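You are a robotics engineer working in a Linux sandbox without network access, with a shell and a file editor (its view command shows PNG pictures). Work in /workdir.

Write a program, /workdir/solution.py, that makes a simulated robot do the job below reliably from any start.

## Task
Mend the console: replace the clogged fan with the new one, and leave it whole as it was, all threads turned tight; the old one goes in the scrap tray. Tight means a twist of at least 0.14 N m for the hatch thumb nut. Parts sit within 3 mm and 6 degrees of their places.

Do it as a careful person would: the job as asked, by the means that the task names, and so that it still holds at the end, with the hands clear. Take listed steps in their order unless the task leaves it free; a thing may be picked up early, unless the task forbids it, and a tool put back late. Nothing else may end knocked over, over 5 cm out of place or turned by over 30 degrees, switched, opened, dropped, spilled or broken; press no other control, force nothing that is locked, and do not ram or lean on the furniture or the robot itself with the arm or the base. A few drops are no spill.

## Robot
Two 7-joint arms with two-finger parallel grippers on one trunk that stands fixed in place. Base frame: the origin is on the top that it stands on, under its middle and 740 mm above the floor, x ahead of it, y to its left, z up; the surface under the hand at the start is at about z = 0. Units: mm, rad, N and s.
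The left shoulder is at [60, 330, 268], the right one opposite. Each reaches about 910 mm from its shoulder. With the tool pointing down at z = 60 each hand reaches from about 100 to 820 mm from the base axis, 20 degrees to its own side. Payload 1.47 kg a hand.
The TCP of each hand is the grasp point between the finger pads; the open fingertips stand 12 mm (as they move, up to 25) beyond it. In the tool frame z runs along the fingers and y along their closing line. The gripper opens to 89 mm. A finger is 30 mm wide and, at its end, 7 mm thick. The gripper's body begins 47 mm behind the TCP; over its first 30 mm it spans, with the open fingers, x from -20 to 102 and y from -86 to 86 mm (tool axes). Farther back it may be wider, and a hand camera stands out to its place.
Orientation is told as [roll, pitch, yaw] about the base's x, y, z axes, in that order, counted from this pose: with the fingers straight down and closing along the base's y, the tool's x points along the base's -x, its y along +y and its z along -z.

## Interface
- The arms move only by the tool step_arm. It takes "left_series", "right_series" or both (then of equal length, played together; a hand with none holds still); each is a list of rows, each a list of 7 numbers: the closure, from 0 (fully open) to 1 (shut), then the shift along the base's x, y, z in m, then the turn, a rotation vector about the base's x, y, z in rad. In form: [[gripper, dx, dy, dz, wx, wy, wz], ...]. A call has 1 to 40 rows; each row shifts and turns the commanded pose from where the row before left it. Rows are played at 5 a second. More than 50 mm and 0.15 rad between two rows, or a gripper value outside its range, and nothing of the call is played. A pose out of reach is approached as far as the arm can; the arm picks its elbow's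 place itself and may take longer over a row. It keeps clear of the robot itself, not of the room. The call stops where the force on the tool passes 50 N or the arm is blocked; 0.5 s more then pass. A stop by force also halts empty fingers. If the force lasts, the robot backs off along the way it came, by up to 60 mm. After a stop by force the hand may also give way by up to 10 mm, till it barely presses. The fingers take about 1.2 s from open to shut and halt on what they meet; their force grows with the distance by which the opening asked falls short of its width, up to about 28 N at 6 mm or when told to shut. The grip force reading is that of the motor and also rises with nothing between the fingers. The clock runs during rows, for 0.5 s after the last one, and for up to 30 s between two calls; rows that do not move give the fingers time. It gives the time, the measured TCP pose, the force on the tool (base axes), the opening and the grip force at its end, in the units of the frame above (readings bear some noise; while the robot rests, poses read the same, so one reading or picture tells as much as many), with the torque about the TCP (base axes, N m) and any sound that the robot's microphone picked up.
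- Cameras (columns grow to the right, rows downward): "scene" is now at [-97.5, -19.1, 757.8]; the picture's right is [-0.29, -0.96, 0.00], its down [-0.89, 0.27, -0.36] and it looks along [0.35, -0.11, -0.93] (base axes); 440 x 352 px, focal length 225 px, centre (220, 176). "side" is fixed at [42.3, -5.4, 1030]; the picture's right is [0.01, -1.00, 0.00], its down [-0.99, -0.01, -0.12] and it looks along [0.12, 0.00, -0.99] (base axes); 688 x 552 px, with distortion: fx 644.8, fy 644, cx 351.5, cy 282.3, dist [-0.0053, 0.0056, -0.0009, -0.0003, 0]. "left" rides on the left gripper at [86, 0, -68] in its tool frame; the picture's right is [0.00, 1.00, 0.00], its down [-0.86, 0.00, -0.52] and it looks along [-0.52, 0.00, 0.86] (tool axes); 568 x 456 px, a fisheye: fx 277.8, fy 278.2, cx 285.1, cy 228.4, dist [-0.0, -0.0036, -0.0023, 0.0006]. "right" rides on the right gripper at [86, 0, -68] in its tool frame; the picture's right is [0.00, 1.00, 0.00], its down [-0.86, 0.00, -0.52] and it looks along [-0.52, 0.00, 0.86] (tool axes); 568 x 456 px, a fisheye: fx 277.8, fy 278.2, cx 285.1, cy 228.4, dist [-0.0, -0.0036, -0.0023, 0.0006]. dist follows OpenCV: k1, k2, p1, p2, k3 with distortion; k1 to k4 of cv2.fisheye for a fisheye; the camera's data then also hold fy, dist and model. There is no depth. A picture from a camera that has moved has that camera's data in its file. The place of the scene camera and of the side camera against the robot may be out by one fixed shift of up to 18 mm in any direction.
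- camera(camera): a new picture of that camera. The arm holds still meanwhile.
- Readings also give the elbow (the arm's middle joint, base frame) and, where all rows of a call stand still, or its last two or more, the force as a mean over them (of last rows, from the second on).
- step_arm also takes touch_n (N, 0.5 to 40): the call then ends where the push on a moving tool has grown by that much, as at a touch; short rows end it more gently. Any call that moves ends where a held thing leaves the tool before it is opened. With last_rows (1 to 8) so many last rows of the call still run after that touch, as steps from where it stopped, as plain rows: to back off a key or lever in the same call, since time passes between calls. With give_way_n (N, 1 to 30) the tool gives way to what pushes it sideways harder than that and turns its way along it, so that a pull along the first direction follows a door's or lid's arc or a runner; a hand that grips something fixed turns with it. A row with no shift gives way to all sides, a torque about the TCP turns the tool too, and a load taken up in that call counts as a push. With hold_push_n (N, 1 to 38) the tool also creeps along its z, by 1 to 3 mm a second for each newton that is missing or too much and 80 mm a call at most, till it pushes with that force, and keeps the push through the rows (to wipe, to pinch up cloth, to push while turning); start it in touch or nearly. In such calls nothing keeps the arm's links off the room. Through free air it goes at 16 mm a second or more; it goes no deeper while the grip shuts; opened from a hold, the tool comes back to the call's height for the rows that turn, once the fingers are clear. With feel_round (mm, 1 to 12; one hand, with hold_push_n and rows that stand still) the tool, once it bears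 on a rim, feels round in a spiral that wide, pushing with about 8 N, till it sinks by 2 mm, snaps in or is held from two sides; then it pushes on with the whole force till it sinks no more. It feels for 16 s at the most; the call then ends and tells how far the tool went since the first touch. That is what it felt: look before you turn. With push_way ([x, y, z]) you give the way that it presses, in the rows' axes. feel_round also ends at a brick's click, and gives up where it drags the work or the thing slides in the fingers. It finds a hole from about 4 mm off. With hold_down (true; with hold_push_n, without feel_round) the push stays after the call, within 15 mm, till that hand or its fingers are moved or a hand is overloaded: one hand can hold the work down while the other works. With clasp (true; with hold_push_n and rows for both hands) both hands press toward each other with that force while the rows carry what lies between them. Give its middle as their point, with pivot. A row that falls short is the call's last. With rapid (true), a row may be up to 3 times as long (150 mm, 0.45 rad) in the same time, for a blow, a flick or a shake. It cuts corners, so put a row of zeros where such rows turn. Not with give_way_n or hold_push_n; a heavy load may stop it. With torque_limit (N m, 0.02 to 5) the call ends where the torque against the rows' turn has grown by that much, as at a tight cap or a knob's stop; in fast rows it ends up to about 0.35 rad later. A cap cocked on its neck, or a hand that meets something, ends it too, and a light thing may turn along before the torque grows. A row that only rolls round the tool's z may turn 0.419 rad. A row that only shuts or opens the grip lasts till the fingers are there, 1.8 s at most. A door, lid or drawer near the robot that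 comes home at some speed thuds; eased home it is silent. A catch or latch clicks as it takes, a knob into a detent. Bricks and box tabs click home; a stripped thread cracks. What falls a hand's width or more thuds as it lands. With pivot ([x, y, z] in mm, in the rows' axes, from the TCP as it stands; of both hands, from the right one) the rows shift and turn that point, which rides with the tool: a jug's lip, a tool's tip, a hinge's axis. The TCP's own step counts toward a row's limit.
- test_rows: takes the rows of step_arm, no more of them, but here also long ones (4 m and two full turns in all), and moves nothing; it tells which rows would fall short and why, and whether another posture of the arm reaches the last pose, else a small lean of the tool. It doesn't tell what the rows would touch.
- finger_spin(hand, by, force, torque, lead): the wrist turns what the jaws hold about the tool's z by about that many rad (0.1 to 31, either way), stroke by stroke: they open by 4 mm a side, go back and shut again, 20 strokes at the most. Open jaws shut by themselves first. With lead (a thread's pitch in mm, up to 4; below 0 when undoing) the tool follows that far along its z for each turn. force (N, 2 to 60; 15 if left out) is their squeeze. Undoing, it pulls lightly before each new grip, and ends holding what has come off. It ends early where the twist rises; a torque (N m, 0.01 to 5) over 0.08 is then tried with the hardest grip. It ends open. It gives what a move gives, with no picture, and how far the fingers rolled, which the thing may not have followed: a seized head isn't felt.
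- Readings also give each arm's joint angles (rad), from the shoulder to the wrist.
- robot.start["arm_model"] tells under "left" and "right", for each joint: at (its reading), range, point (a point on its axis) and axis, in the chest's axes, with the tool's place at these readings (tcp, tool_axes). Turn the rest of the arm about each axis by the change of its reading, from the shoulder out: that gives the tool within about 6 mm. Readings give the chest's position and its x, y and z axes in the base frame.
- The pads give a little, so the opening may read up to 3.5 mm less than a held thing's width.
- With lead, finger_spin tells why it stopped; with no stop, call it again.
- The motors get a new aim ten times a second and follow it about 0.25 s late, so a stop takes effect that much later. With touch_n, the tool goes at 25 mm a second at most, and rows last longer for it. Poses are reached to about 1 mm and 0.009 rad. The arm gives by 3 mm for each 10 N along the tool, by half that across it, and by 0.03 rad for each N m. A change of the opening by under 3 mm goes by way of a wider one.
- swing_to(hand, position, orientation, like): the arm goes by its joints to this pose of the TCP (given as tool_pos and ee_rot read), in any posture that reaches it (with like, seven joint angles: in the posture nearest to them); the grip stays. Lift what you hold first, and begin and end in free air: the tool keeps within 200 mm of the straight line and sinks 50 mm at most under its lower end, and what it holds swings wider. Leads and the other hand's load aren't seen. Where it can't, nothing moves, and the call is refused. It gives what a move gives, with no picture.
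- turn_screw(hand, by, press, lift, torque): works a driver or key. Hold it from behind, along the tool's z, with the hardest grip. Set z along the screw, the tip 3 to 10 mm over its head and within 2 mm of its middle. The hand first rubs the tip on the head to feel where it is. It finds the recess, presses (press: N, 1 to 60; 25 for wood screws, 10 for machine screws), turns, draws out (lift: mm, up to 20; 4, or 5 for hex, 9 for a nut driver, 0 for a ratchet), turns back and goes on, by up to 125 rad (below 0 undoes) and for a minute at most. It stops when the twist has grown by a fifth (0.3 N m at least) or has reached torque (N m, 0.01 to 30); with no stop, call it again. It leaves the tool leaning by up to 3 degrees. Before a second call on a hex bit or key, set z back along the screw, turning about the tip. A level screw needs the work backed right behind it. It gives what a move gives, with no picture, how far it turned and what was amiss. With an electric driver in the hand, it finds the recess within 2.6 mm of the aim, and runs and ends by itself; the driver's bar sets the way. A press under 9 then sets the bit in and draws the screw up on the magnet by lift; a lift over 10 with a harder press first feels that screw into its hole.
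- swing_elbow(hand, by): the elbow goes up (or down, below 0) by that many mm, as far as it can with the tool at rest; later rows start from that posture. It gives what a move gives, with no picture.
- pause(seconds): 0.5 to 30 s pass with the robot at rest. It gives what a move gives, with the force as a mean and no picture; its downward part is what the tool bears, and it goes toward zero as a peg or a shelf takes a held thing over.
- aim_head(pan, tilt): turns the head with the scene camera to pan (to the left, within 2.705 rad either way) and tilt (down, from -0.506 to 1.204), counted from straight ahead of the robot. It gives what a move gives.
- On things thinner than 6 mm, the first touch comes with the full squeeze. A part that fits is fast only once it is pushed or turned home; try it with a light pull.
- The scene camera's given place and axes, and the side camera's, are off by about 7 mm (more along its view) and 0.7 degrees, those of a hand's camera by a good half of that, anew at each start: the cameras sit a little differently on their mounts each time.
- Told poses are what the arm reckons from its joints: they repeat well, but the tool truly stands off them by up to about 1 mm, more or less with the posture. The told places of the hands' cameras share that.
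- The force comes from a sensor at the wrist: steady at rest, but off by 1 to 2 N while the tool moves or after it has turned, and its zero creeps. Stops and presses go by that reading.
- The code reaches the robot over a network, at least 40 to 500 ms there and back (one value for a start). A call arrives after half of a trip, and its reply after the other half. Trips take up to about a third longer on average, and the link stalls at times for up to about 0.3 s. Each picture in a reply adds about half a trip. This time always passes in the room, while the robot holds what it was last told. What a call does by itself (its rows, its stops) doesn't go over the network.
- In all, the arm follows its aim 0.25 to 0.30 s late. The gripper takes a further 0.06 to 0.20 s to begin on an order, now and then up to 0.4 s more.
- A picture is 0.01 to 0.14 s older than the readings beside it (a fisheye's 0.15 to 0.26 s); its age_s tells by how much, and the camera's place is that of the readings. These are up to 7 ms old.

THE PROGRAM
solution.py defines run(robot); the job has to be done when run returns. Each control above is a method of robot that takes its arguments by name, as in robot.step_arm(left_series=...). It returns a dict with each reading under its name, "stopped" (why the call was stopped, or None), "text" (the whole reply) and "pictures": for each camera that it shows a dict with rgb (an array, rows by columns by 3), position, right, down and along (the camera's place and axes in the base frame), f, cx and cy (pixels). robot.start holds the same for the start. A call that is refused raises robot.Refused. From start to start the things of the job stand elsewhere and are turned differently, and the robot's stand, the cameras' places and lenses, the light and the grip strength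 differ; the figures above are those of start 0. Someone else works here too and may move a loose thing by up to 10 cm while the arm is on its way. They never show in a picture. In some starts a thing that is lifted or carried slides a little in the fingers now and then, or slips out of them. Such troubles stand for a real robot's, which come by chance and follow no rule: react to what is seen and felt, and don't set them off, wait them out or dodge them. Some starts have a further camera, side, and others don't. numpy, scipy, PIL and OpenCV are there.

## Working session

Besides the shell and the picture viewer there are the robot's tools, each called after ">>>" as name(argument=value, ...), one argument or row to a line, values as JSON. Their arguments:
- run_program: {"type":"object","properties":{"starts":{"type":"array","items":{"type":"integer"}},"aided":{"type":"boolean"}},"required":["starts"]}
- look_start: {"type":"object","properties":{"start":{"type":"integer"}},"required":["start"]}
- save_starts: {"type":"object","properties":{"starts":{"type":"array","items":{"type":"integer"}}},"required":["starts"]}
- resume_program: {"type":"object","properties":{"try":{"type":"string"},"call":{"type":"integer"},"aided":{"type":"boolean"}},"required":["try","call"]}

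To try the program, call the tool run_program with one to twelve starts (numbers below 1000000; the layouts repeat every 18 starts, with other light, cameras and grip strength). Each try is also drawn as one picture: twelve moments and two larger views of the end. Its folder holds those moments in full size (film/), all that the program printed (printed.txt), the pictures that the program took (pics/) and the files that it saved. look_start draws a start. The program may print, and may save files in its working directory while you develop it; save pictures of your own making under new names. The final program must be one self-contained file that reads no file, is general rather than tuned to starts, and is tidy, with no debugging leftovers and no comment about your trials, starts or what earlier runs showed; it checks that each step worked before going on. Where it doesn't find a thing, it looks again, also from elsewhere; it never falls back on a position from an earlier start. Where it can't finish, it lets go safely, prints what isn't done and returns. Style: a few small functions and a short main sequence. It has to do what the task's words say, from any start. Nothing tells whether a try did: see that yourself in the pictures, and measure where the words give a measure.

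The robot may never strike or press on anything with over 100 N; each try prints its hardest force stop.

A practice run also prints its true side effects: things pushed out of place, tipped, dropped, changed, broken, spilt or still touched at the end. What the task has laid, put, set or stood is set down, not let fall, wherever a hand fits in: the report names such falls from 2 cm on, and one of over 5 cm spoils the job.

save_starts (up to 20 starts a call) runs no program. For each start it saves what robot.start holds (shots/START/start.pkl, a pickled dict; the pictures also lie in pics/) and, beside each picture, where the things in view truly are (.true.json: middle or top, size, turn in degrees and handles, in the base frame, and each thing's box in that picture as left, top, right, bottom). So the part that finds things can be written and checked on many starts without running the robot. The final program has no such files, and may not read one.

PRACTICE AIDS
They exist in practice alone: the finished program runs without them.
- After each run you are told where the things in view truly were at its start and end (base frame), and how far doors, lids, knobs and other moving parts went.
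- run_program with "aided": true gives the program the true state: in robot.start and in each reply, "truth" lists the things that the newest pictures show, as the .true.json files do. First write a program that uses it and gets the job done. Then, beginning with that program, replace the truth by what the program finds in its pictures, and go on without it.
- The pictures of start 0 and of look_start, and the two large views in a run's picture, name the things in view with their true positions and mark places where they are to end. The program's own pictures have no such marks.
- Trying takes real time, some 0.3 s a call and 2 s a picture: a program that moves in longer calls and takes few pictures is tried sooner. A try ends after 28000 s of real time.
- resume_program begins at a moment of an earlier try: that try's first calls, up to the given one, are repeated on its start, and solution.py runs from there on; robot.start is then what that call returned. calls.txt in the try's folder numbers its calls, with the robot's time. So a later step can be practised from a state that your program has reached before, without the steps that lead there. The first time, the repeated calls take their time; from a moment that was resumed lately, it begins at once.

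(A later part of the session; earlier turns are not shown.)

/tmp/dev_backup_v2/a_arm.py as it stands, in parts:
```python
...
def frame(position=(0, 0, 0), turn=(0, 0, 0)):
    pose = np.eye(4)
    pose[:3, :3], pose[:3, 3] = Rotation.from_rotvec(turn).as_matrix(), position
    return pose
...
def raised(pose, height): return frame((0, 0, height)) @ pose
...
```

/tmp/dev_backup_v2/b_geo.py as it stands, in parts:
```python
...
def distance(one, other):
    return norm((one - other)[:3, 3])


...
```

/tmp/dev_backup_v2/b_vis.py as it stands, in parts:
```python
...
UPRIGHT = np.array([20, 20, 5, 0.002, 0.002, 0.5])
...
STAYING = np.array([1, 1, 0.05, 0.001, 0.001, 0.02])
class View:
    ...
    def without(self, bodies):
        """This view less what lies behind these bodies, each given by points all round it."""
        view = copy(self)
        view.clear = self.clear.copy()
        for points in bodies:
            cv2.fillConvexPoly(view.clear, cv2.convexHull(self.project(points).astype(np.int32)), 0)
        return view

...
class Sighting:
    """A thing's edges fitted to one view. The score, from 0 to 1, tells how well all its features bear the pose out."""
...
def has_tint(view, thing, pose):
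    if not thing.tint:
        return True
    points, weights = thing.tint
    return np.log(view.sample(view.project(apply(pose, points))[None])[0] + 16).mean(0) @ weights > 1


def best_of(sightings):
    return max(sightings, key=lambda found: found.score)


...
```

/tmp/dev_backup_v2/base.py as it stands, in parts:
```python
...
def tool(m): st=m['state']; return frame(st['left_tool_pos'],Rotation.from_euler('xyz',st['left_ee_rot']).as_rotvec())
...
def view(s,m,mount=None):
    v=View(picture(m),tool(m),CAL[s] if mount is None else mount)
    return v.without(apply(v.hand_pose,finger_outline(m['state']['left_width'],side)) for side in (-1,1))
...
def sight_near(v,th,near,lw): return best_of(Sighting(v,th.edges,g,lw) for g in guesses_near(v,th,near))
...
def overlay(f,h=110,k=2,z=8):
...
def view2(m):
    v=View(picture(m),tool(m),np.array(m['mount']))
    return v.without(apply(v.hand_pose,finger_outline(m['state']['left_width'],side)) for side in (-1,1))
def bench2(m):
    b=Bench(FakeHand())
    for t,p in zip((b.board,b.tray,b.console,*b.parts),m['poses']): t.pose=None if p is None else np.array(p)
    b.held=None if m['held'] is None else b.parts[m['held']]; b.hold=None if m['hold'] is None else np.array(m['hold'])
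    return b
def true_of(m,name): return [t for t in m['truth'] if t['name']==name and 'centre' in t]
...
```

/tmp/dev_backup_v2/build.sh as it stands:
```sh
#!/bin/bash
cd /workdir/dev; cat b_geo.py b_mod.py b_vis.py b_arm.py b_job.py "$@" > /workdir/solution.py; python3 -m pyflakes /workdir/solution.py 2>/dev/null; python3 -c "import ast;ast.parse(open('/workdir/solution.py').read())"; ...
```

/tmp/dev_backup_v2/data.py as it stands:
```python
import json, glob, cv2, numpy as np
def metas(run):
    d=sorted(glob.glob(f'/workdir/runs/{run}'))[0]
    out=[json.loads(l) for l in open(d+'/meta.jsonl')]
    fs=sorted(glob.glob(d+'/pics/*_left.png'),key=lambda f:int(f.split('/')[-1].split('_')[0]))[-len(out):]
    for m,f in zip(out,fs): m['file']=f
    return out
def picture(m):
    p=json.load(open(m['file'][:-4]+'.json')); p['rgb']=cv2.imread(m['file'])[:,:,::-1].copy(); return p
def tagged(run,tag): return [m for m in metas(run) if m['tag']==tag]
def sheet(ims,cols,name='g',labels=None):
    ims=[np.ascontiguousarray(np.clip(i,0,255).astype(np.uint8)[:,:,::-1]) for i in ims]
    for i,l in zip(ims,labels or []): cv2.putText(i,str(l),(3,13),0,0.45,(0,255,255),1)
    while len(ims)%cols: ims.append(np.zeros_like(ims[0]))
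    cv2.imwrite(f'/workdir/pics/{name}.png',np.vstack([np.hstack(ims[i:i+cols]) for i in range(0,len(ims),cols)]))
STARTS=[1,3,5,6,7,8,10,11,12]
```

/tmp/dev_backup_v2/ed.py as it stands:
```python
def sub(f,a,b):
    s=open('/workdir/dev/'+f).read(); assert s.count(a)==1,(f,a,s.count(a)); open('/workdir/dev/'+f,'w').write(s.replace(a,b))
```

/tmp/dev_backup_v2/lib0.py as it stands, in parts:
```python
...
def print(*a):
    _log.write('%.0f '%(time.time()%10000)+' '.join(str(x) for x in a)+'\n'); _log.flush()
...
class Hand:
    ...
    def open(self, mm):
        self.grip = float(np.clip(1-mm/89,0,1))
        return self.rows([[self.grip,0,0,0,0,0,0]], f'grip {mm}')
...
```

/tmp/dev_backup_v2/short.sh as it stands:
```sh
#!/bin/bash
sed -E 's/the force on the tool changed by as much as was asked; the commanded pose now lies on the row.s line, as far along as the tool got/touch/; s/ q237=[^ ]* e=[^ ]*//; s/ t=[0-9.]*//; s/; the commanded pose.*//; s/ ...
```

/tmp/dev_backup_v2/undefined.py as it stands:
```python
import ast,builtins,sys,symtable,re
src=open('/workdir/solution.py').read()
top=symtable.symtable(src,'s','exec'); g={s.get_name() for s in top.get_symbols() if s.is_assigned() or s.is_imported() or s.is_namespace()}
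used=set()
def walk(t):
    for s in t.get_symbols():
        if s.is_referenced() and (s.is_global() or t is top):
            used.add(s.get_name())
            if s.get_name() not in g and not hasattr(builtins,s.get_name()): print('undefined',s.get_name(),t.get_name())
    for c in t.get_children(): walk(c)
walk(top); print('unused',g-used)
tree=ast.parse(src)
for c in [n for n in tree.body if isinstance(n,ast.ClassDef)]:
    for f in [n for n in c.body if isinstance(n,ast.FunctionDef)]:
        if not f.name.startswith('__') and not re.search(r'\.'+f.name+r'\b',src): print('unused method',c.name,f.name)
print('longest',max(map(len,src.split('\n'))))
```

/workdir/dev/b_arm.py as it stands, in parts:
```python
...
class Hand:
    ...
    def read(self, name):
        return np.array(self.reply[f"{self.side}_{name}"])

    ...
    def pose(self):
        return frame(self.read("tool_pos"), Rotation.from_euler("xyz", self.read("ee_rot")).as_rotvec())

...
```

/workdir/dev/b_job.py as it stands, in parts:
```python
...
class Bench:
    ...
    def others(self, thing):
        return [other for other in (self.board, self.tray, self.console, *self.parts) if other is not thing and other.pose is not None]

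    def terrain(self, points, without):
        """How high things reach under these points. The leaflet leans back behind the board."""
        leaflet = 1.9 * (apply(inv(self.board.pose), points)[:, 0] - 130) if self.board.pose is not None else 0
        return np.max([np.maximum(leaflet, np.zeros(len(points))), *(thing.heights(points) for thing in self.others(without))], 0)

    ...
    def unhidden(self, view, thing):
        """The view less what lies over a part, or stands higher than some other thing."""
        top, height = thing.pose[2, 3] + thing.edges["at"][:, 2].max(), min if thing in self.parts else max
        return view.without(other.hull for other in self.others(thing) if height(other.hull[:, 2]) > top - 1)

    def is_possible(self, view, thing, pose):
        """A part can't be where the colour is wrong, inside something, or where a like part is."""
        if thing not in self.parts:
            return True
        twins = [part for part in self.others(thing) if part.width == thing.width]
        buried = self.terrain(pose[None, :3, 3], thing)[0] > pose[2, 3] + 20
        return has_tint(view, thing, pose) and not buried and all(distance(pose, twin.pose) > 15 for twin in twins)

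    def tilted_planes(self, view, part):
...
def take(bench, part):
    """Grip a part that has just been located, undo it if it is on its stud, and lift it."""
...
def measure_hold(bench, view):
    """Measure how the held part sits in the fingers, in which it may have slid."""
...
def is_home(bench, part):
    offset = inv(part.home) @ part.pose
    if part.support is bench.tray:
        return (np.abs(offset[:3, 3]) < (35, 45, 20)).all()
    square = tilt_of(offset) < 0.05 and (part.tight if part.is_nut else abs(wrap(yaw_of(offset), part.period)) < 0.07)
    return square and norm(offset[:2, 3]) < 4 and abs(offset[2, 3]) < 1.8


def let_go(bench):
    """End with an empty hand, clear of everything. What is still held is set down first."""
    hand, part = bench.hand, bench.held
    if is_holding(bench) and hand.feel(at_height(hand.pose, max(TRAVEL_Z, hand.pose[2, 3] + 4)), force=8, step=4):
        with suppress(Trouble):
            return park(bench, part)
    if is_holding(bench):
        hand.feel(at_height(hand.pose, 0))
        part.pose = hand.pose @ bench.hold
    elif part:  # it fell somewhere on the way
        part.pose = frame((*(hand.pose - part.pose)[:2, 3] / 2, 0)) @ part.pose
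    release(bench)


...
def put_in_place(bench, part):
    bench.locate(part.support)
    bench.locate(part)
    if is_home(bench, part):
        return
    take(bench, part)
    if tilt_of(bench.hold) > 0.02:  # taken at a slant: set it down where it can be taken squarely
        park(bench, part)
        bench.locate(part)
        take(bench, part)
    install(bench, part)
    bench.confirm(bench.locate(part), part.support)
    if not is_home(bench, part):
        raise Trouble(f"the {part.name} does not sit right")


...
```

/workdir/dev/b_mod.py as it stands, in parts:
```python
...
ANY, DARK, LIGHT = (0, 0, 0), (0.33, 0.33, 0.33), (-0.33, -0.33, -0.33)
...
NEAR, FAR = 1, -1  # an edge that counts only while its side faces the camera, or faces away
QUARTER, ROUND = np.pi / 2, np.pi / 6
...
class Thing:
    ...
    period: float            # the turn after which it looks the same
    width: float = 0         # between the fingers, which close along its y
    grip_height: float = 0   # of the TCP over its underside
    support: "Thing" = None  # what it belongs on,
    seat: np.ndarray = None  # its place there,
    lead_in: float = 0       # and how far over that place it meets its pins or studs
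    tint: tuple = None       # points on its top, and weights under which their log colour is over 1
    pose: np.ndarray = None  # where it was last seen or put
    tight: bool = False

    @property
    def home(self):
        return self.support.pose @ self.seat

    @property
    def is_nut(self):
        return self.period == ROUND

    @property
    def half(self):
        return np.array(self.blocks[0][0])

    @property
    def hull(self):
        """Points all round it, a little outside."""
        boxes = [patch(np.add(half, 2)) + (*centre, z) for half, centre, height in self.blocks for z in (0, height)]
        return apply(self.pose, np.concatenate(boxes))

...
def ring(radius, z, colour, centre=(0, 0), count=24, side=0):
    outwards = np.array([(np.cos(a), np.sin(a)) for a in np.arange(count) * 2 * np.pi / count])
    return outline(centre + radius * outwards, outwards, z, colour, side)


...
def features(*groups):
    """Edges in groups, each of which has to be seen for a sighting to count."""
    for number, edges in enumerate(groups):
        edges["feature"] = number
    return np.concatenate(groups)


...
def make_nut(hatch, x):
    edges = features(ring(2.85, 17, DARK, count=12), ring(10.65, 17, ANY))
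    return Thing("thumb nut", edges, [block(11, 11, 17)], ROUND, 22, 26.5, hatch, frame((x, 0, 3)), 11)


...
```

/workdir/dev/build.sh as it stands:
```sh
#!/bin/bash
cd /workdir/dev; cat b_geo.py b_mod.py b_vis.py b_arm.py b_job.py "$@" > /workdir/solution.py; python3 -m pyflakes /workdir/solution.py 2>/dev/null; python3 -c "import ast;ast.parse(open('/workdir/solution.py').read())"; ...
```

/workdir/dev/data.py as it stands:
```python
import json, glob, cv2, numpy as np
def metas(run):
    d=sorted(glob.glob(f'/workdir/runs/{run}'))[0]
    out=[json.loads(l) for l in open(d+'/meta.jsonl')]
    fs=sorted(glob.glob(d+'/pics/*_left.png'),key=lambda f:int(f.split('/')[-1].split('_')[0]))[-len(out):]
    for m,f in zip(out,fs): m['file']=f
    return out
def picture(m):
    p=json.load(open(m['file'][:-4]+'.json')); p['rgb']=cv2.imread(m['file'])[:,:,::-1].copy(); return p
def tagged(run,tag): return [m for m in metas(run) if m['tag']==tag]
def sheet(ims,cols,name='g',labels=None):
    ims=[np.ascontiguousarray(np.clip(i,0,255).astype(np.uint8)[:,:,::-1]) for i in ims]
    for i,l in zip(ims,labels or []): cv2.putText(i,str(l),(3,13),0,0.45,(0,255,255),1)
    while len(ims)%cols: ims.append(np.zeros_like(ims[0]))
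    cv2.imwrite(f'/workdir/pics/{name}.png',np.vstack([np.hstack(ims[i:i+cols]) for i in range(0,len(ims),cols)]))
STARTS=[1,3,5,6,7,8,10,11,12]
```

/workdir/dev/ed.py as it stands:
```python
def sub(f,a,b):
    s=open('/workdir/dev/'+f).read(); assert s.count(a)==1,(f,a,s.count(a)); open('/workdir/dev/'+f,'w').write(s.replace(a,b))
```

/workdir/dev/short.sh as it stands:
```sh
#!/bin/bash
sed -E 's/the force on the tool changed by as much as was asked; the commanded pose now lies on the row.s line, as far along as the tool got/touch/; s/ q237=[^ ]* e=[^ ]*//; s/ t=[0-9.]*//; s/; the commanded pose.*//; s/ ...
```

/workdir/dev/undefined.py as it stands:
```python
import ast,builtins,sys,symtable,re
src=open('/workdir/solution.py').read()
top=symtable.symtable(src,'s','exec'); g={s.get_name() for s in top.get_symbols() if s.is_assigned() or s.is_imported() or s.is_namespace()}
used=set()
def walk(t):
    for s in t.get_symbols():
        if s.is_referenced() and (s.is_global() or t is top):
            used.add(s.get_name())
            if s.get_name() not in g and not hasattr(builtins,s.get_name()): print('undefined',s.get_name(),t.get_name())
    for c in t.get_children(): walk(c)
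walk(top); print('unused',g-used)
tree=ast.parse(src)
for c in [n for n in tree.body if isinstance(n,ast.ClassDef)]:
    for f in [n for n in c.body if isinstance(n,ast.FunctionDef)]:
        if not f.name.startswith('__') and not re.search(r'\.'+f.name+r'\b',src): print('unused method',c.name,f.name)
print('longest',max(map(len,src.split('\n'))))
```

```bash
cd /workdir/dev; python3 - <<'E'
from ed import sub
sub('b_mod.py','''    tight: bool = False
''','''    tight: bool = False
    fell: bool = False
''')
sub('b_job.py','''    if is_home(bench, part):
        return
    take(bench, part)''','''    if is_home(bench, part) and not part.fell:
        return
    part.fell = False
    take(bench, part)''')
sub('b_job.py','''        part.pose = frame((*(hand.pose - part.pose)[:2, 3] / 2, 0)) @ part.pose
''','''        part.pose, part.fell = frame((*(hand.pose - part.pose)[:2, 3] / 2, 0)) @ part.pose, True
''')
E
cat > t48.py <<'E'
from base import *
import glob
for d in sorted(glob.glob('/workdir/runs/0[12]*')):
    if not os.path.exists(d+'/meta.jsonl'): continue
    M=[json.loads(l) for l in open(d+'/meta.jsonl')]
    last={}; ev=[]
    for m in M:
        for t in m.get('truth') or []:
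            if 'centre' not in t or t['name']=='hatch thumb nut': continue
            c=np.array(t['centre']); k=t['name']
            if k in last and norm(c-last[k])>8 and norm(c-last[k])<110 and abs(c[2]-last[k][2])<4 and (c[2]<25 or k in('game console',)): ev.append((m['n'],m.get('tag'),k,(c-last[k]).tolist()))
            last[k]=c
    if len(M)>30: print(d[14:],len(M),ev)
E
python3 t48.py | cut -c1-260
```

```text
012_start0 36 []
012_start9 36 []
014_start0 39 []
016_start0 33 []
017_start1 73 [(226, 'hover hatch', 'service hatch', [-47.0, -14.0, 0.0])]
017_start10 74 []
017_start11 71 []
017_start12 75 []
017_start3 71 []
017_start5 75 []
017_start6 70 []
017_start7 70 []
017_start8 74 []
018_start10 35 []
019_start0 35 []
019_start10 284 []
020_start18 244 []
020_start19 308 []
020_start20 359 []
020_start21 280 []
020_start24 284 []
020_start25 226 []
020_start27 303 []
020_start28 130 []
020_start29 408 []
020_start32 245 []
020_start33 284 []
020_start34 247 []
023_start10 91 []
023_start13 85 []
023_start2 92 []
023_start36 97 []
023_start37 102 []
023_start39 95 []
023_start4 164 []
023_start50 87 []
023_start51 68 []
023_start52 99 []
023_start53 98 []
023_start7 72 []
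```

```bash
cd /workdir/dev; ./build.sh logwrap.py; cat > t49.py <<'E'
from base import *
res=collections.defaultdict(list)
for s in (4,36,52):
    for m in metas(f'023_start{s}')[:110]:
        if 'poses' not in m or m['held'] is None: continue
        b=bench2(m); p=b.held; v=view2(m)
        try: measure_hold(b,v); res[p.name].append(round(Sighting(v,p.edges,p.pose,STAYING).score,2))
        except Trouble as e: res[p.name].append('T')
        if p.support: res['sup '+p.name].append(round(Sighting(b.unhidden(v,p.support),p.support.edges,p.support.pose,STAYING).score,2))
for k,v in res.items(): print(k,[x if isinstance(x,str) else float(x) for x in v])
E
python3 t49.py
```

```text
1035 /workdir/solution.py
clogged fan [0.86, 0.81, 0.77]
sup clogged fan [0.91, 0.68, 0.91]
new fan [0.79, 0.78, 0.75]
sup new fan [0.94, 0.91, 0.94]
air duct [0.94, 0.95, 0.96]
sup air duct [0.95, 0.93, 0.94]
dust filter [0.98, 0.98, 0.98]
sup dust filter [0.94, 0.92, 0.94]
hatch [0.96, 0.92]
sup hatch [0.0, 0.0]
thumb nut [0.57, 0.6, 0.48, 0.23]
sup thumb nut [0.96, 0.9, 0.92, 0.89]
```

```bash
cd /workdir/dev; cat > t49.py <<'E'
from base import *
import base
def old_outline(opening, side):
    tip = 30 - 55 * np.sqrt(1 - ((opening / 2 - 9) / 55) ** 2)
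    section = [(0, tip), (7, tip), (12, tip + 8), (13, 30), (26, 42), (38, 52), (0, 52)]
    return np.array([(x, side * (opening / 2 + y), z) for y, z in section for x in np.linspace(-16, 16, 7)])
new_outline=finger_outline; bo=best_of; L=[]
def spy(s): f=bo(s); L.append(f); return f
base.best_of=spy; ims=[]; lab=[]
for s in (2,4,10,36,37,39,52,53):
    out=[]
    for m in metas(f'023_start{s}'):
        if 'poses' not in m or m['held'] is None or m['held']<5: continue
        r=[]
        for o in (old_outline,new_outline):
            base.finger_outline=o; b=bench2(m)
            try: measure_hold(b,view2(m))
            except Trouble as e: pass
            r.append('%.2f'%L[-1].score)
        out.append('/'.join(r)+str((inv(tool(m))@L[-1].pose)[:3,3].round(1))); ims.append(overlay(L[-1],50,3)); lab.append(f'{s} {r}')
    print(s,out)
sheet(ims,6,labels=lab)
E
python3 t49.py
```

```text
2 ['0.53/0.53[ -0.1   0.  -26.8]', '0.58/0.58[ -0.4   0.  -27.1]']
4 ['0.51/0.51[  0.1   0.  -26.1]', '0.60/0.60[  0.3   0.  -27.4]']
10 ['0.50/0.50[ -0.4   0.  -26.7]', '0.72/0.72[ -0.5   0.  -26.6]']
36 ['0.76/0.76[ -0.1   0.  -26. ]', '0.69/0.69[ -0.1   0.  -26.9]']
37 ['0.62/0.62[  0.2  -0.  -36.7]', '0.66/0.66[ -0.5  -0.  -26. ]', '0.58/0.58[  0.2  -0.  -27.4]']
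39 ['0.77/0.77[  0.2  -0.  -26.7]', '0.72/0.72[ -0.4  -0.  -25.6]']
52 ['0.55/0.55[ -0.2  -0.  -25.6]', '0.57/0.57[ -0.3   0.  -26. ]']
53 ['0.49/0.49[ -0.5  -0.  -37.4]', '0.59/0.59[  1.  -0. -26.]', '0.60/0.60[  0.5  -0.  -26.9]']
```

View /workdir/pics/g.png

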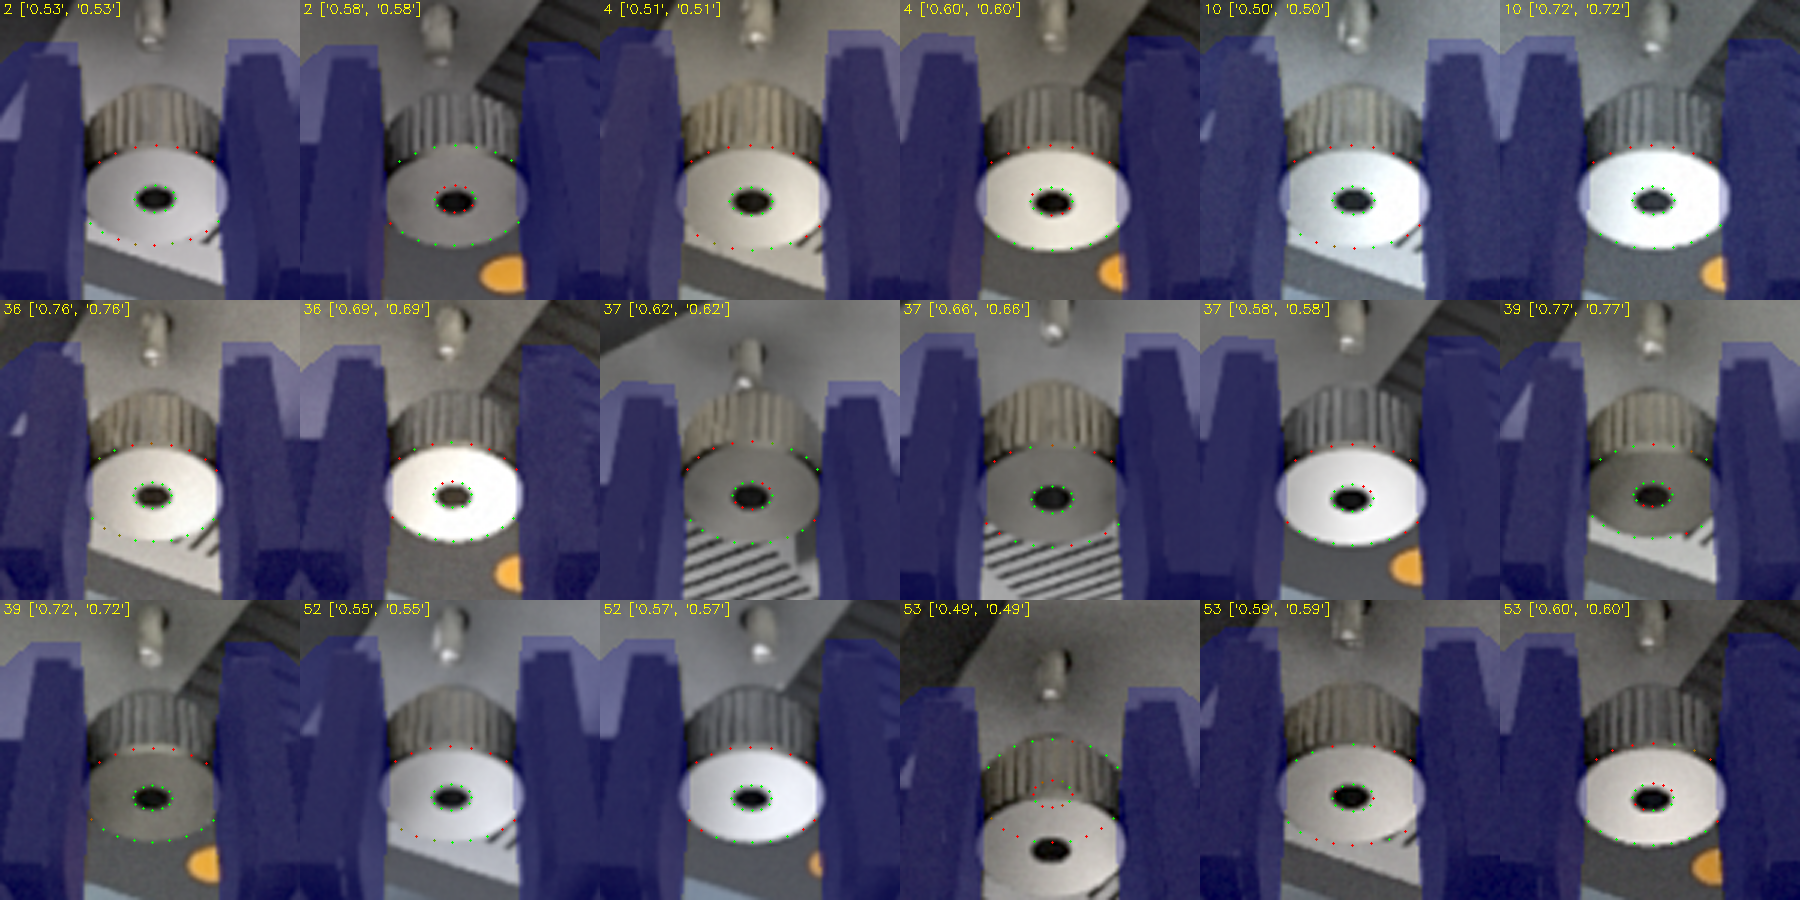

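```bash
cd /workdir/dev; cat > t50.py <<'E'
from base import *
import base
held=[];free=[]
for s in (2,4,10,36,37,39,52,53,7,13):
    for m in metas(f'023_start{s}'):
        if 'poses' not in m or 'nut' not in m['tag']: continue
        b=bench2(m); v=view2(m)
        if m['held'] is not None and m['held']>=5:
            if not (s==37 and not [h for h in held if h[0]==37] and not globals().get('skip')): held.append((s,v,v.hand_pose@b.hold))
            else: skip=True
        elif m['held'] is None:
            n=min(b.nuts,key=lambda n:norm(n.pose[:2,3]-v.hand_pose[:2,3]))
            if norm(n.pose[:2,3]-v.hand_pose[:2,3])<30:
                vv=b.unhidden(v,n); f=sight_near(vv,n,n.pose,UPRIGHT)
                if f.score>.5: free.append((s,vv,f.pose))
free=free[::3]; print(len(held),len(free))
def model(rh,zh,rn,rf,zf): return features(ring(rh,zh,DARK,count=12),np.r_[ring(rn,17,ANY,side=NEAR),ring(rf,zf,ANY,side=FAR)])
def ev(p):
    e=model(*p); H=[];Z=[]
    for s,v,g in held:
        hold=inv(v.hand_pose)@g; lw=np.r_[np.abs(hold[:3,:3]).T@(.02,.02,2),.005,.005,.01]
        f=best_of(Sighting(v,e,raised(g,d),lw) for d in (0,3,-3)); H.append(f.score); Z.append((f.pose-g)[2,3])
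    F=[Sighting(v,e,g,UPRIGHT).score for s,v,g in free]
    return np.mean(H),min(H),np.mean(F),min(F),np.mean(Z),np.std(Z)
p=[2.85,17,10.65,10.65,17]; best=ev(p); print(p,np.round(best,2))
for it in range(3):
    for i,st in ((2,.25),(3,.25),(4,.4),(0,.12),(1,.25)):
        for sg in (-1,1):
            while True:
                q=list(p); q[i]=round(q[i]+sg*st/(1+it/2),2); r=ev(q)
                if r[0]+r[2]+.3*(r[1]+r[3])>best[0]+best[2]+.3*(best[1]+best[3]): p,best=q,r
                else: break
    print(p,np.round(best,2),flush=True)
E
timeout 550 python3 t50.py
```

```text
17 49
[2.85, 17, 10.65, 10.65, 17] [0.61 0.45 0.88 0.66 0.07 0.35]
[2.85, 17, 10.15, 9.9, 17] [0.92 0.85 0.91 0.78 0.43 0.23]
[2.77, 17, 10.15, 9.9, 17] [0.92 0.85 0.92 0.78 0.44 0.22]
[2.83, 17.12, 10.15, 9.9, 17] [0.93 0.88 0.91 0.78 0.39 0.22]
```

```bash
cd /workdir/dev; python3 - <<'E'
s=open('t50.py').read()
s=s[:s.index('p=[2.85,17,10.65')].replace('free=free[::3]','free=free[1::2]')+'''
for r in (9.9,10.05,10.2): print(r,np.round(ev([2.8,17,r,r,17]),2))
'''
open('t51.py','w').write(s)
from ed import sub
sub('b_mod.py','features(ring(2.85, 17, DARK, count=12), ring(10.65, 17, ANY))','features(ring(2.8, 17, DARK, count=12), ring(10.05, 17, ANY))')
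E
python3 t51.py; python3 t49.py
```

```text
17 73
9.9 [0.93 0.87 0.89 0.68 0.39 0.22]
10.05 [0.93 0.87 0.89 0.68 0.36 0.23]
10.2 [0.92 0.84 0.9  0.68 0.33 0.24]
2 ['0.88/0.88[ -0.1   0.  -26.7]', '0.88/0.88[ -0.4   0.  -26.4]']
4 ['0.89/0.89[  0.1   0.  -25.9]', '0.97/0.97[  0.3   0.  -26.9]']
10 ['0.90/0.90[ -0.4   0.  -26.5]', '0.97/0.97[ -0.5   0.  -26.3]']
36 ['0.91/0.91[ -0.1   0.  -25.7]', '0.97/0.97[ -0.1   0.  -26.4]']
37 ['0.90/0.90[  0.2  -0.  -36.3]', '0.94/0.94[ -0.5  -0.  -26.1]', '0.97/0.97[  0.2  -0.  -27.1]']
39 ['0.88/0.88[  0.2  -0.  -26.2]', '0.97/0.97[ -0.4  -0.  -25.3]']
52 ['0.89/0.89[ -0.2  -0.  -25.4]', '0.97/0.97[ -0.3  -0.  -25.8]']
53 ['0.90/0.90[ -0.5  -0.  -26.2]', '0.87/0.87[  1.   -0.  -26.2]', '0.97/0.97[  0.5  -0.  -26.4]']
```

```bash
cd /workdir/dev; cat > audit.py <<'E'
import re,glob,sys,collections,numpy as np
R=collections.defaultdict(list)
for d in glob.glob(f'/workdir/runs/{sys.argv[1]}_start*'):
    s=d.split('start')[-1]; step=''
    for l in open(d+'/log.txt',errors='ignore'):
        if l.startswith('=== STEP'): step=re.sub(r' t [\d.]+','',l[9:].strip()); part=step.split(' ',1)[-1]
        if m:=re.match(r'   > sight (.*?) (\d\.\d\d) ',l): R['sight '+m[1]+(' (survey)' if step=='survey' else '')].append((float(m[2]),s))
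        if m:=re.match(r'   > sight (.*?) NOT SEEN',l): R['notseen '+m[1]+(' (survey)' if step=='survey' else '')].append((0,s))
        if m:=re.match(r'   > confirm (.*?) (\d\.\d\d) moved \[(.*?)\]',l):
            if float(m[2])>0: R['confirm '+m[1]+' | '+part].append((float(m[2]),s))
        if m:=re.match(r'   > best_of (\d\.\d\d)',l): R['hold '+part].append((float(m[1]),s))
        if l.startswith('   > merge None'): R['mergefail '+step].append((0,s))
        if m:=re.match(r'   > fit_mount .* res ([\d.]+)',l): R['-mount res'].append((-float(m[1]),s))
        if m:=re.match(r'   > is_home (.*?) True \[(\S+) (\S+) (\S+)\] yaw (\S+) tilt (\S+)',l): R['-home xy '+m[1]].append((-np.hypot(float(m[2]),float(m[3])),s)); R['-home z '+m[1]].append((-abs(float(m[4])),s))
        if m:=re.match(r'   > locate (.*?) \[.*ERR ([\d.]+)',l): R['-err '+m[1]].append((-float(m[2]),s))
for k,v in sorted(R.items()):
    v.sort(); print('%-42s n=%3d med %.2f  worst'%(k,len(v),v[len(v)//2][0]),' '.join('%.2f(%s)'%x for x in v[:3]))
E
python3 audit.py 023
```

```text
-err air duct                              n= 34 med -0.50  worst -2.10(39) -1.90(10) -1.60(2)
-err clogged fan                           n= 33 med -0.90  worst -2.20(51) -1.30(10) -1.20(10)
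-err dust filter                           n= 43 med -0.60  worst -1.80(39) -1.00(2) -1.00(39)
-err hatch                                 n= 46 med -0.90  worst -1.30(2) -1.30(4) -1.30(4)
-err new fan                               n= 50 med -0.80  worst -1.20(37) -1.20(39) -1.20(4)
-err scrap tray                            n= 33 med -0.70  worst -1.70(39) -1.50(51) -1.30(51)
-err thumb nut                             n= 74 med -0.80  worst -1.70(39) -1.60(4) -1.50(39)
-home xy air duct                          n= 10 med -0.20  worst -0.32(39) -0.30(53) -0.28(50)
-home xy clogged fan                       n= 20 med -1.08  worst -3.42(50) -2.92(7) -2.25(51)
-home xy dust filter                       n=  8 med -0.41  worst -0.58(4) -0.50(2) -0.45(37)
-home xy hatch                             n=  8 med -0.81  worst -1.72(2) -1.71(39) -1.32(4)
-home xy new fan                           n= 10 med -0.45  worst -0.78(37) -0.78(53) -0.71(52)
-home xy thumb nut                         n= 16 med -0.81  worst -1.50(2) -1.21(36) -1.21(52)
-home z air duct                           n= 10 med -0.00  worst -0.10(2) -0.10(36) -0.10(52)
-home z clogged fan                        n= 20 med -0.00  worst -0.00(10) -0.00(10) -0.00(13)
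-home z dust filter                        n=  8 med -0.00  worst -0.10(53) -0.00(10) -0.00(2)
-home z hatch                              n=  8 med -0.00  worst -0.00(10) -0.00(2) -0.00(36)
-home z new fan                            n= 10 med -0.00  worst -0.10(13) -0.10(52) -0.00(10)
-home z thumb nut                          n= 16 med -0.10  worst -0.20(39) -0.10(10) -0.10(2)
-mount res                                 n= 12 med -0.12  worst -0.15(52) -0.13(10) -0.13(2)
confirm air duct | air duct                n= 24 med 0.96  worst 0.87(10) 0.91(39) 0.92(39)
confirm clogged fan | clogged fan          n= 13 med 0.86  worst 0.81(7) 0.84(13) 0.85(4)
confirm console | air duct                 n= 20 med 0.94  worst 0.87(4) 0.88(36) 0.88(37)
confirm console | dust filter              n= 15 med 0.92  worst 0.87(37) 0.88(2) 0.88(36)
confirm console | hatch                    n=  9 med 0.90  worst 0.73(4) 0.83(36) 0.87(39)
confirm console | new fan                  n= 20 med 0.91  worst 0.86(37) 0.87(2) 0.88(2)
confirm dust filter | dust filter          n= 35 med 0.98  worst 0.98(10) 0.98(10) 0.98(13)
confirm hatch | hatch                      n= 20 med 0.97  worst 0.85(52) 0.87(2) 0.88(10)
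confirm hatch | thumb nut                  n= 32 med 0.93  worst 0.81(39) 0.83(2) 0.84(53)
confirm new fan | new fan                  n= 28 med 0.98  worst 0.86(53) 0.93(52) 0.94(4)
confirm scrap tray | clogged fan           n= 24 med 0.95  worst 0.68(36) 0.74(2) 0.82(51)
confirm thumb nut | thumb nut              n= 42 med 0.87  worst 0.62(13) 0.64(37) 0.69(2)
hold air duct                              n= 10 med 0.96  worst 0.86(13) 0.90(10) 0.94(36)
hold clogged fan                           n= 13 med 0.83  worst 0.77(7) 0.78(36) 0.78(52)
hold dust filter                           n=  8 med 0.96  worst 0.91(2) 0.93(37) 0.95(10)
hold hatch                                 n=  8 med 0.96  worst 0.92(52) 0.93(10) 0.95(53)
hold new fan                               n= 10 med 0.78  worst 0.74(53) 0.76(36) 0.76(52)
hold thumb nut                             n= 18 med 0.60  worst 0.49(53) 0.50(10) 0.51(4)
mergefail put_in_place clogged fan         n=  7 med 0.00  worst 0.00(36) 0.00(36) 0.00(36)
notseen dust filter                        n= 26 med 0.00  worst 0.00(4) 0.00(4) 0.00(4)
notseen scrap tray (survey)                n=  3 med 0.00  worst 0.00(13) 0.00(2) 0.00(53)
sight air duct                             n= 68 med 0.96  worst 0.72(39) 0.74(52) 0.75(36)
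sight board (survey)                       n= 12 med 0.95  worst 0.89(51) 0.91(7) 0.93(2)
sight clogged fan                          n= 66 med 0.89  worst 0.83(7) 0.84(4) 0.85(13)
sight console                              n=138 med 0.90  worst 0.84(37) 0.84(4) 0.84(4)
sight dust filter                          n=119 med 0.98  worst 0.50(4) 0.52(4) 0.98(10)
sight hatch                                n= 92 med 0.90  worst 0.85(36) 0.87(39) 0.87(52)
sight hatch (survey)                       n= 72 med 0.97  worst 0.80(52) 0.89(10) 0.89(13)
sight new fan                              n= 76 med 0.95  worst 0.62(37) 0.70(50) 0.72(52)
sight new fan (survey)                     n= 36 med 0.95  worst 0.68(37) 0.88(37) 0.88(51)
sight scrap tray                           n= 42 med 0.96  worst 0.89(2) 0.92(4) 0.93(4)
sight scrap tray (survey)                  n= 36 med 0.96  worst 0.82(50) 0.84(39) 0.89(10)
sight thumb nut                            n=155 med 0.87  worst 0.68(10) 0.68(2) 0.68(4)
```

```bash
cd /workdir/dev; ./short.sh ../runs/023_start36/log.txt | grep -a -B12 -A40 -m1 'merge None' | grep -a -E 'sight|merge|locate|STEP|^#[0-9]+ l [0-9]' | cut -c1-150; grep -a -c 'merge None' ../runs/023_start*/log.txt
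```

```text
#358 l 1r c1.00 d=[0.0,0.0,0.0]  p=[236.1,-30.1,106.3] r=[-0.005,0.007,2.114] F=[-0.7,0.0,0.2] T=[0.01,-0.01,0.05] w=22.0
#359 l 30r c1.00 d=[0.0,0.0,0.0] {'torque_limit': 0.14} p=[236.2,-30.2,106.3] r=[-0.004,0.007,2.096] F=[0.7,0.0,-0.1] T=[-0.04,0.16,-0.02] w=22.0 | st
#360 l 1r c0.62 d=[0.0,0.0,0.0]  p=[236.2,-30.2,106.2] r=[-0.003,0.007,2.098] F=[0.3,0.1,-0.1] T=[-0.01,0.04,0.0] w=33.8
#361 l 6r c0.62 d=[-0.2,0.5,60.0]  p=[235.9,-29.7,166.2] r=[-0.005,0.0,2.115] F=[0.1,0.0,-0.3] T=[0.01,0.02,0.0] w=33.8
#363 l 9r c0.62 d=[0.9,149.5,-4.0]  p=[236.7,120.3,162.4] r=[0.003,0.002,2.876] F=[0.5,-0.5,-0.7] T=[0.07,0.07,0.02] w=33.8
   > sight thumb nut 0.97 [228.9 -39.7 64.9] yaw 173.6 tilt 0.0 5.5s
#365 l 14r c0.62 d=[-7.8,-160.0,-12.5]  p=[229.7,-40.2,149.5] r=[-0.002,-0.005,1.402] F=[-0.1,1.3,0.6] T=[-0.2,-0.02,-0.02] w=33.8
   > sight thumb nut 0.90 [239.2 147.7 62.8] yaw 173.6 tilt 0.0 4.7s
   > merge None 0.0s
#367 l 14r c0.62 d=[9.5,187.9,-1.7]  p=[238.5,147.8,148.6] r=[0.003,0.005,2.941] F=[0.4,-0.8,-0.4] T=[0.11,0.06,0.01] w=33.8
   > sight thumb nut 0.89 [228.4 -42.8 66.0] yaw 167.8 tilt 0.0 4.6s
   > merge None 0.0s
#369 l 14r c0.62 d=[-10.1,-190.6,2.4]  p=[228.3,-43.7,151.3] r=[-0.002,-0.003,1.396] F=[0.1,1.0,0.7] T=[-0.14,0.02,-0.02] w=33.8
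   > sight thumb nut 0.88 [239.8 149.4 61.8] yaw 167.9 tilt 0.0 5.6s
   > merge None 0.0s
#371 l 8r c0.62 d=[11.5,193.1,-4.5]  p=[239.9,149.5,146.5] r=[0.003,0.0,0.855] F=[-0.4,2.2,1.5] T=[-0.31,-0.05,-0.05] w=33.8
   > sight thumb nut 0.90 [236.9 121.4 75.7] yaw 172.4 tilt 0.0 5.6s
   > merge [236.6 121.1 76.6] yaw 176.1 tilt 0.0 0.0s
   > locate thumb nut [236.6 121.1 77.1] yaw 176.1 tilt 0.0 TRUE [237.0, 121.0, 85.0] yaw 52.0 tilt 0 ERR 0.7 26.3s
#374 l 15r c0.62 d=[-3.3,-28.4,-10.4]  p=[236.1,121.2,135.1] r=[-0.005,0.002,2.547] F=[0.6,-0.5,-0.7] T=[0.07,0.08,0.01] w=33.8
#376 l 9r c0.62 d=[0.3,-0.3,-29.1] {'touch_n': 5} p=[236.4,121.5,105.9] r=[0.0,-0.005,2.555] F=[0.1,0.1,-0.2] T=[-0.01,0.01,0.01] w=33.8
#377 l 1r c1.00 d=[0.0,0.0,0.0]  p=[236.1,121.2,106.0] r=[0.003,-0.002,2.555] F=[-1.9,-1.2,-0.2] T=[-0.06,0.01,0.17] w=22.0
#378 l 30r c1.00 d=[0.0,0.0,0.0] {'torque_limit': 0.14} p=[236.6,121.0,105.9] r=[0.001,-0.002,2.161] F=[0.3,-0.1,0.6] T=[-0.05,0.11,0.0] w=21.7 | stop
#379 l 1r c0.62 d=[0.0,0.0,0.0]  p=[236.6,121.0,105.9] r=[0.002,-0.002,2.162] F=[-0.2,0.1,0.5] T=[-0.02,-0.02,-0.01] w=34.6
#380 l 8r c0.62 d=[-0.0,0.1,60.2]  p=[236.3,121.2,166.3] r=[0.002,0.005,2.55] F=[-0.1,-0.4,0.4] T=[0.05,-0.01,0.0] w=34.6
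../runs/023_start10/log.txt:0
../runs/023_start13/log.txt:0
../runs/023_start2/log.txt:0
../runs/023_start36/log.txt:3
../runs/023_start37/log.txt:0
../runs/023_start39/log.txt:1
../runs/023_start4/log.txt:3
../runs/023_start50/log.txt:0
../runs/023_start51/log.txt:0
../runs/023_start52/log.txt:0
../runs/023_start53/log.txt:0
../runs/023_start7/log.txt:0
```

```bash
cd /workdir/dev; python3 - <<'E'
from ed import sub
sub('b_job.py','''        """The view less what lies over a part, or stands higher than some other thing."""
        top, height = thing.pose[2, 3] + thing.edges["at"][:, 2].max(), min if thing in self.parts else max
        return view.without(other.hull for other in self.others(thing) if height(other.hull[:, 2]) > top - 1)
''','''        """The view less a part's look-alike and what lies over it, or less what stands higher than some other thing."""
        top, height = thing.pose[2, 3] + thing.edges["at"][:, 2].max(), min if thing in self.parts else max
        return view.without(other.hull for other in self.others(thing) if height(other.hull[:, 2]) > top - 1 or other.kind == thing.kind)
''')
sub('b_job.py','''        """A part can't be where the colour is wrong, inside something, or where a like part is."""
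        if thing not in self.parts:
            return True
        twins = [part for part in self.others(thing) if part.width == thing.width]
        buried = self.terrain(pose[None, :3, 3], thing)[0] > pose[2, 3] + 20
        return has_tint(view, thing, pose) and not buried and all(distance(pose, twin.pose) > 15 for twin in twins)
''','''        """A part can't be where the colour is wrong, or inside something."""
        return thing not in self.parts or has_tint(view, thing, pose) and self.terrain(pose[None, :3, 3], thing)[0] < pose[2, 3] + 20
''')
sub('b_mod.py','''    @property
    def is_nut(self):
        return self.period == ROUND
''','''    @property
    def kind(self):
        return self.name.split()[-1]

    @property
    def is_nut(self):
        return self.kind == "nut"
''')
E
cat > t52.py <<'E'
from base import *
F=[]
for s in (2,4,10,36,37,39,52,53,7,13,50,51):
    for m in metas(f'023_start{s}'):
        if 'poses' not in m or m['held'] is not None: continue
        b=bench2(m); v=None
        for t in true_of(m,'hatch thumb nut'):
            c=np.array(t['centre']); T=tool(m)
            if norm(c[:2]-T[:2,3])<15 and T[2,3]-c[2]>45:
                n=min(b.nuts,key=lambda n:norm(n.pose[:2,3]-c[:2]) if n.pose is not None else 0)
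                if n.pose is None: continue
                n.pose=frame((*c[:2],77 if c[2]>83.5 else 74)); vv=b.unhidden(view2(m),n)
                f=best_of([Sighting(vv,n.edges,n.pose,UPRIGHT),sight_near(vv,n,n.pose,UPRIGHT)]); F.append((f.score,s,m['n'],f))
F.sort(key=lambda x:x[0]); print(len(F),np.percentile([f[0] for f in F],[0,2,5,25,50]))
sheet([overlay(f[3],36,4) for f in F[:18]],6,labels=['%.2f %d %d'%f[:3] for f in F[:18]])
E
python3 t52.py
```

```text
206 [0.67 0.71 0.75 0.85 0.89]
```

View /workdir/pics/g.png

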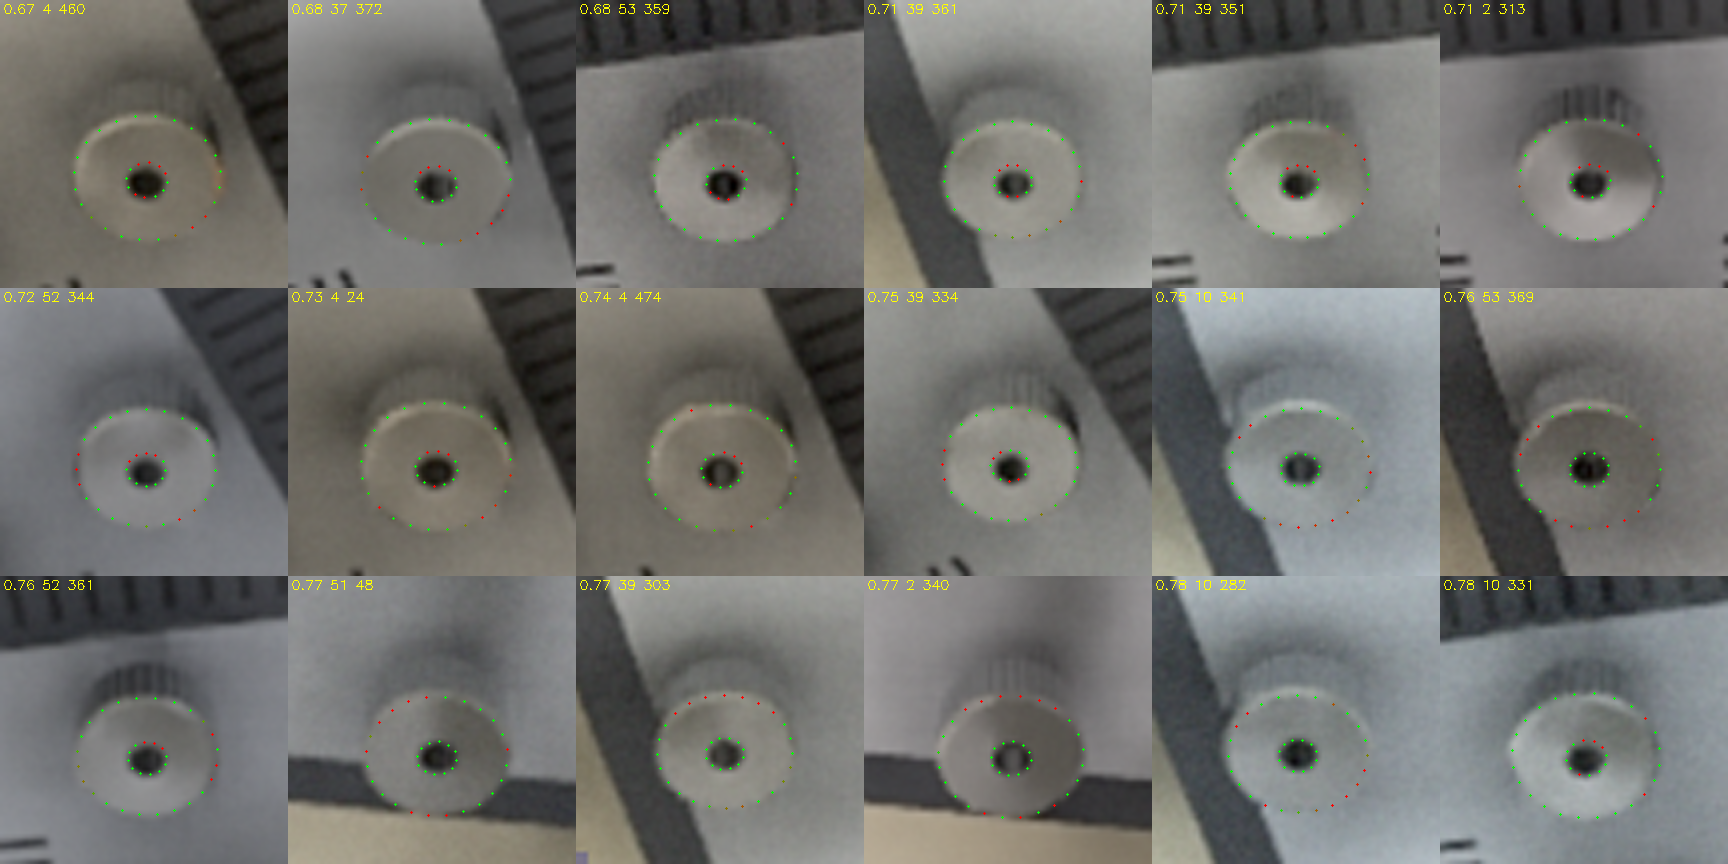

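```bash
cd /workdir/dev; ./build.sh; python3 undefined.py; ./build.sh logwrap.py
```

```text
932 /workdir/solution.py
unused {'run'}
longest 137
1035 /workdir/solution.py
```

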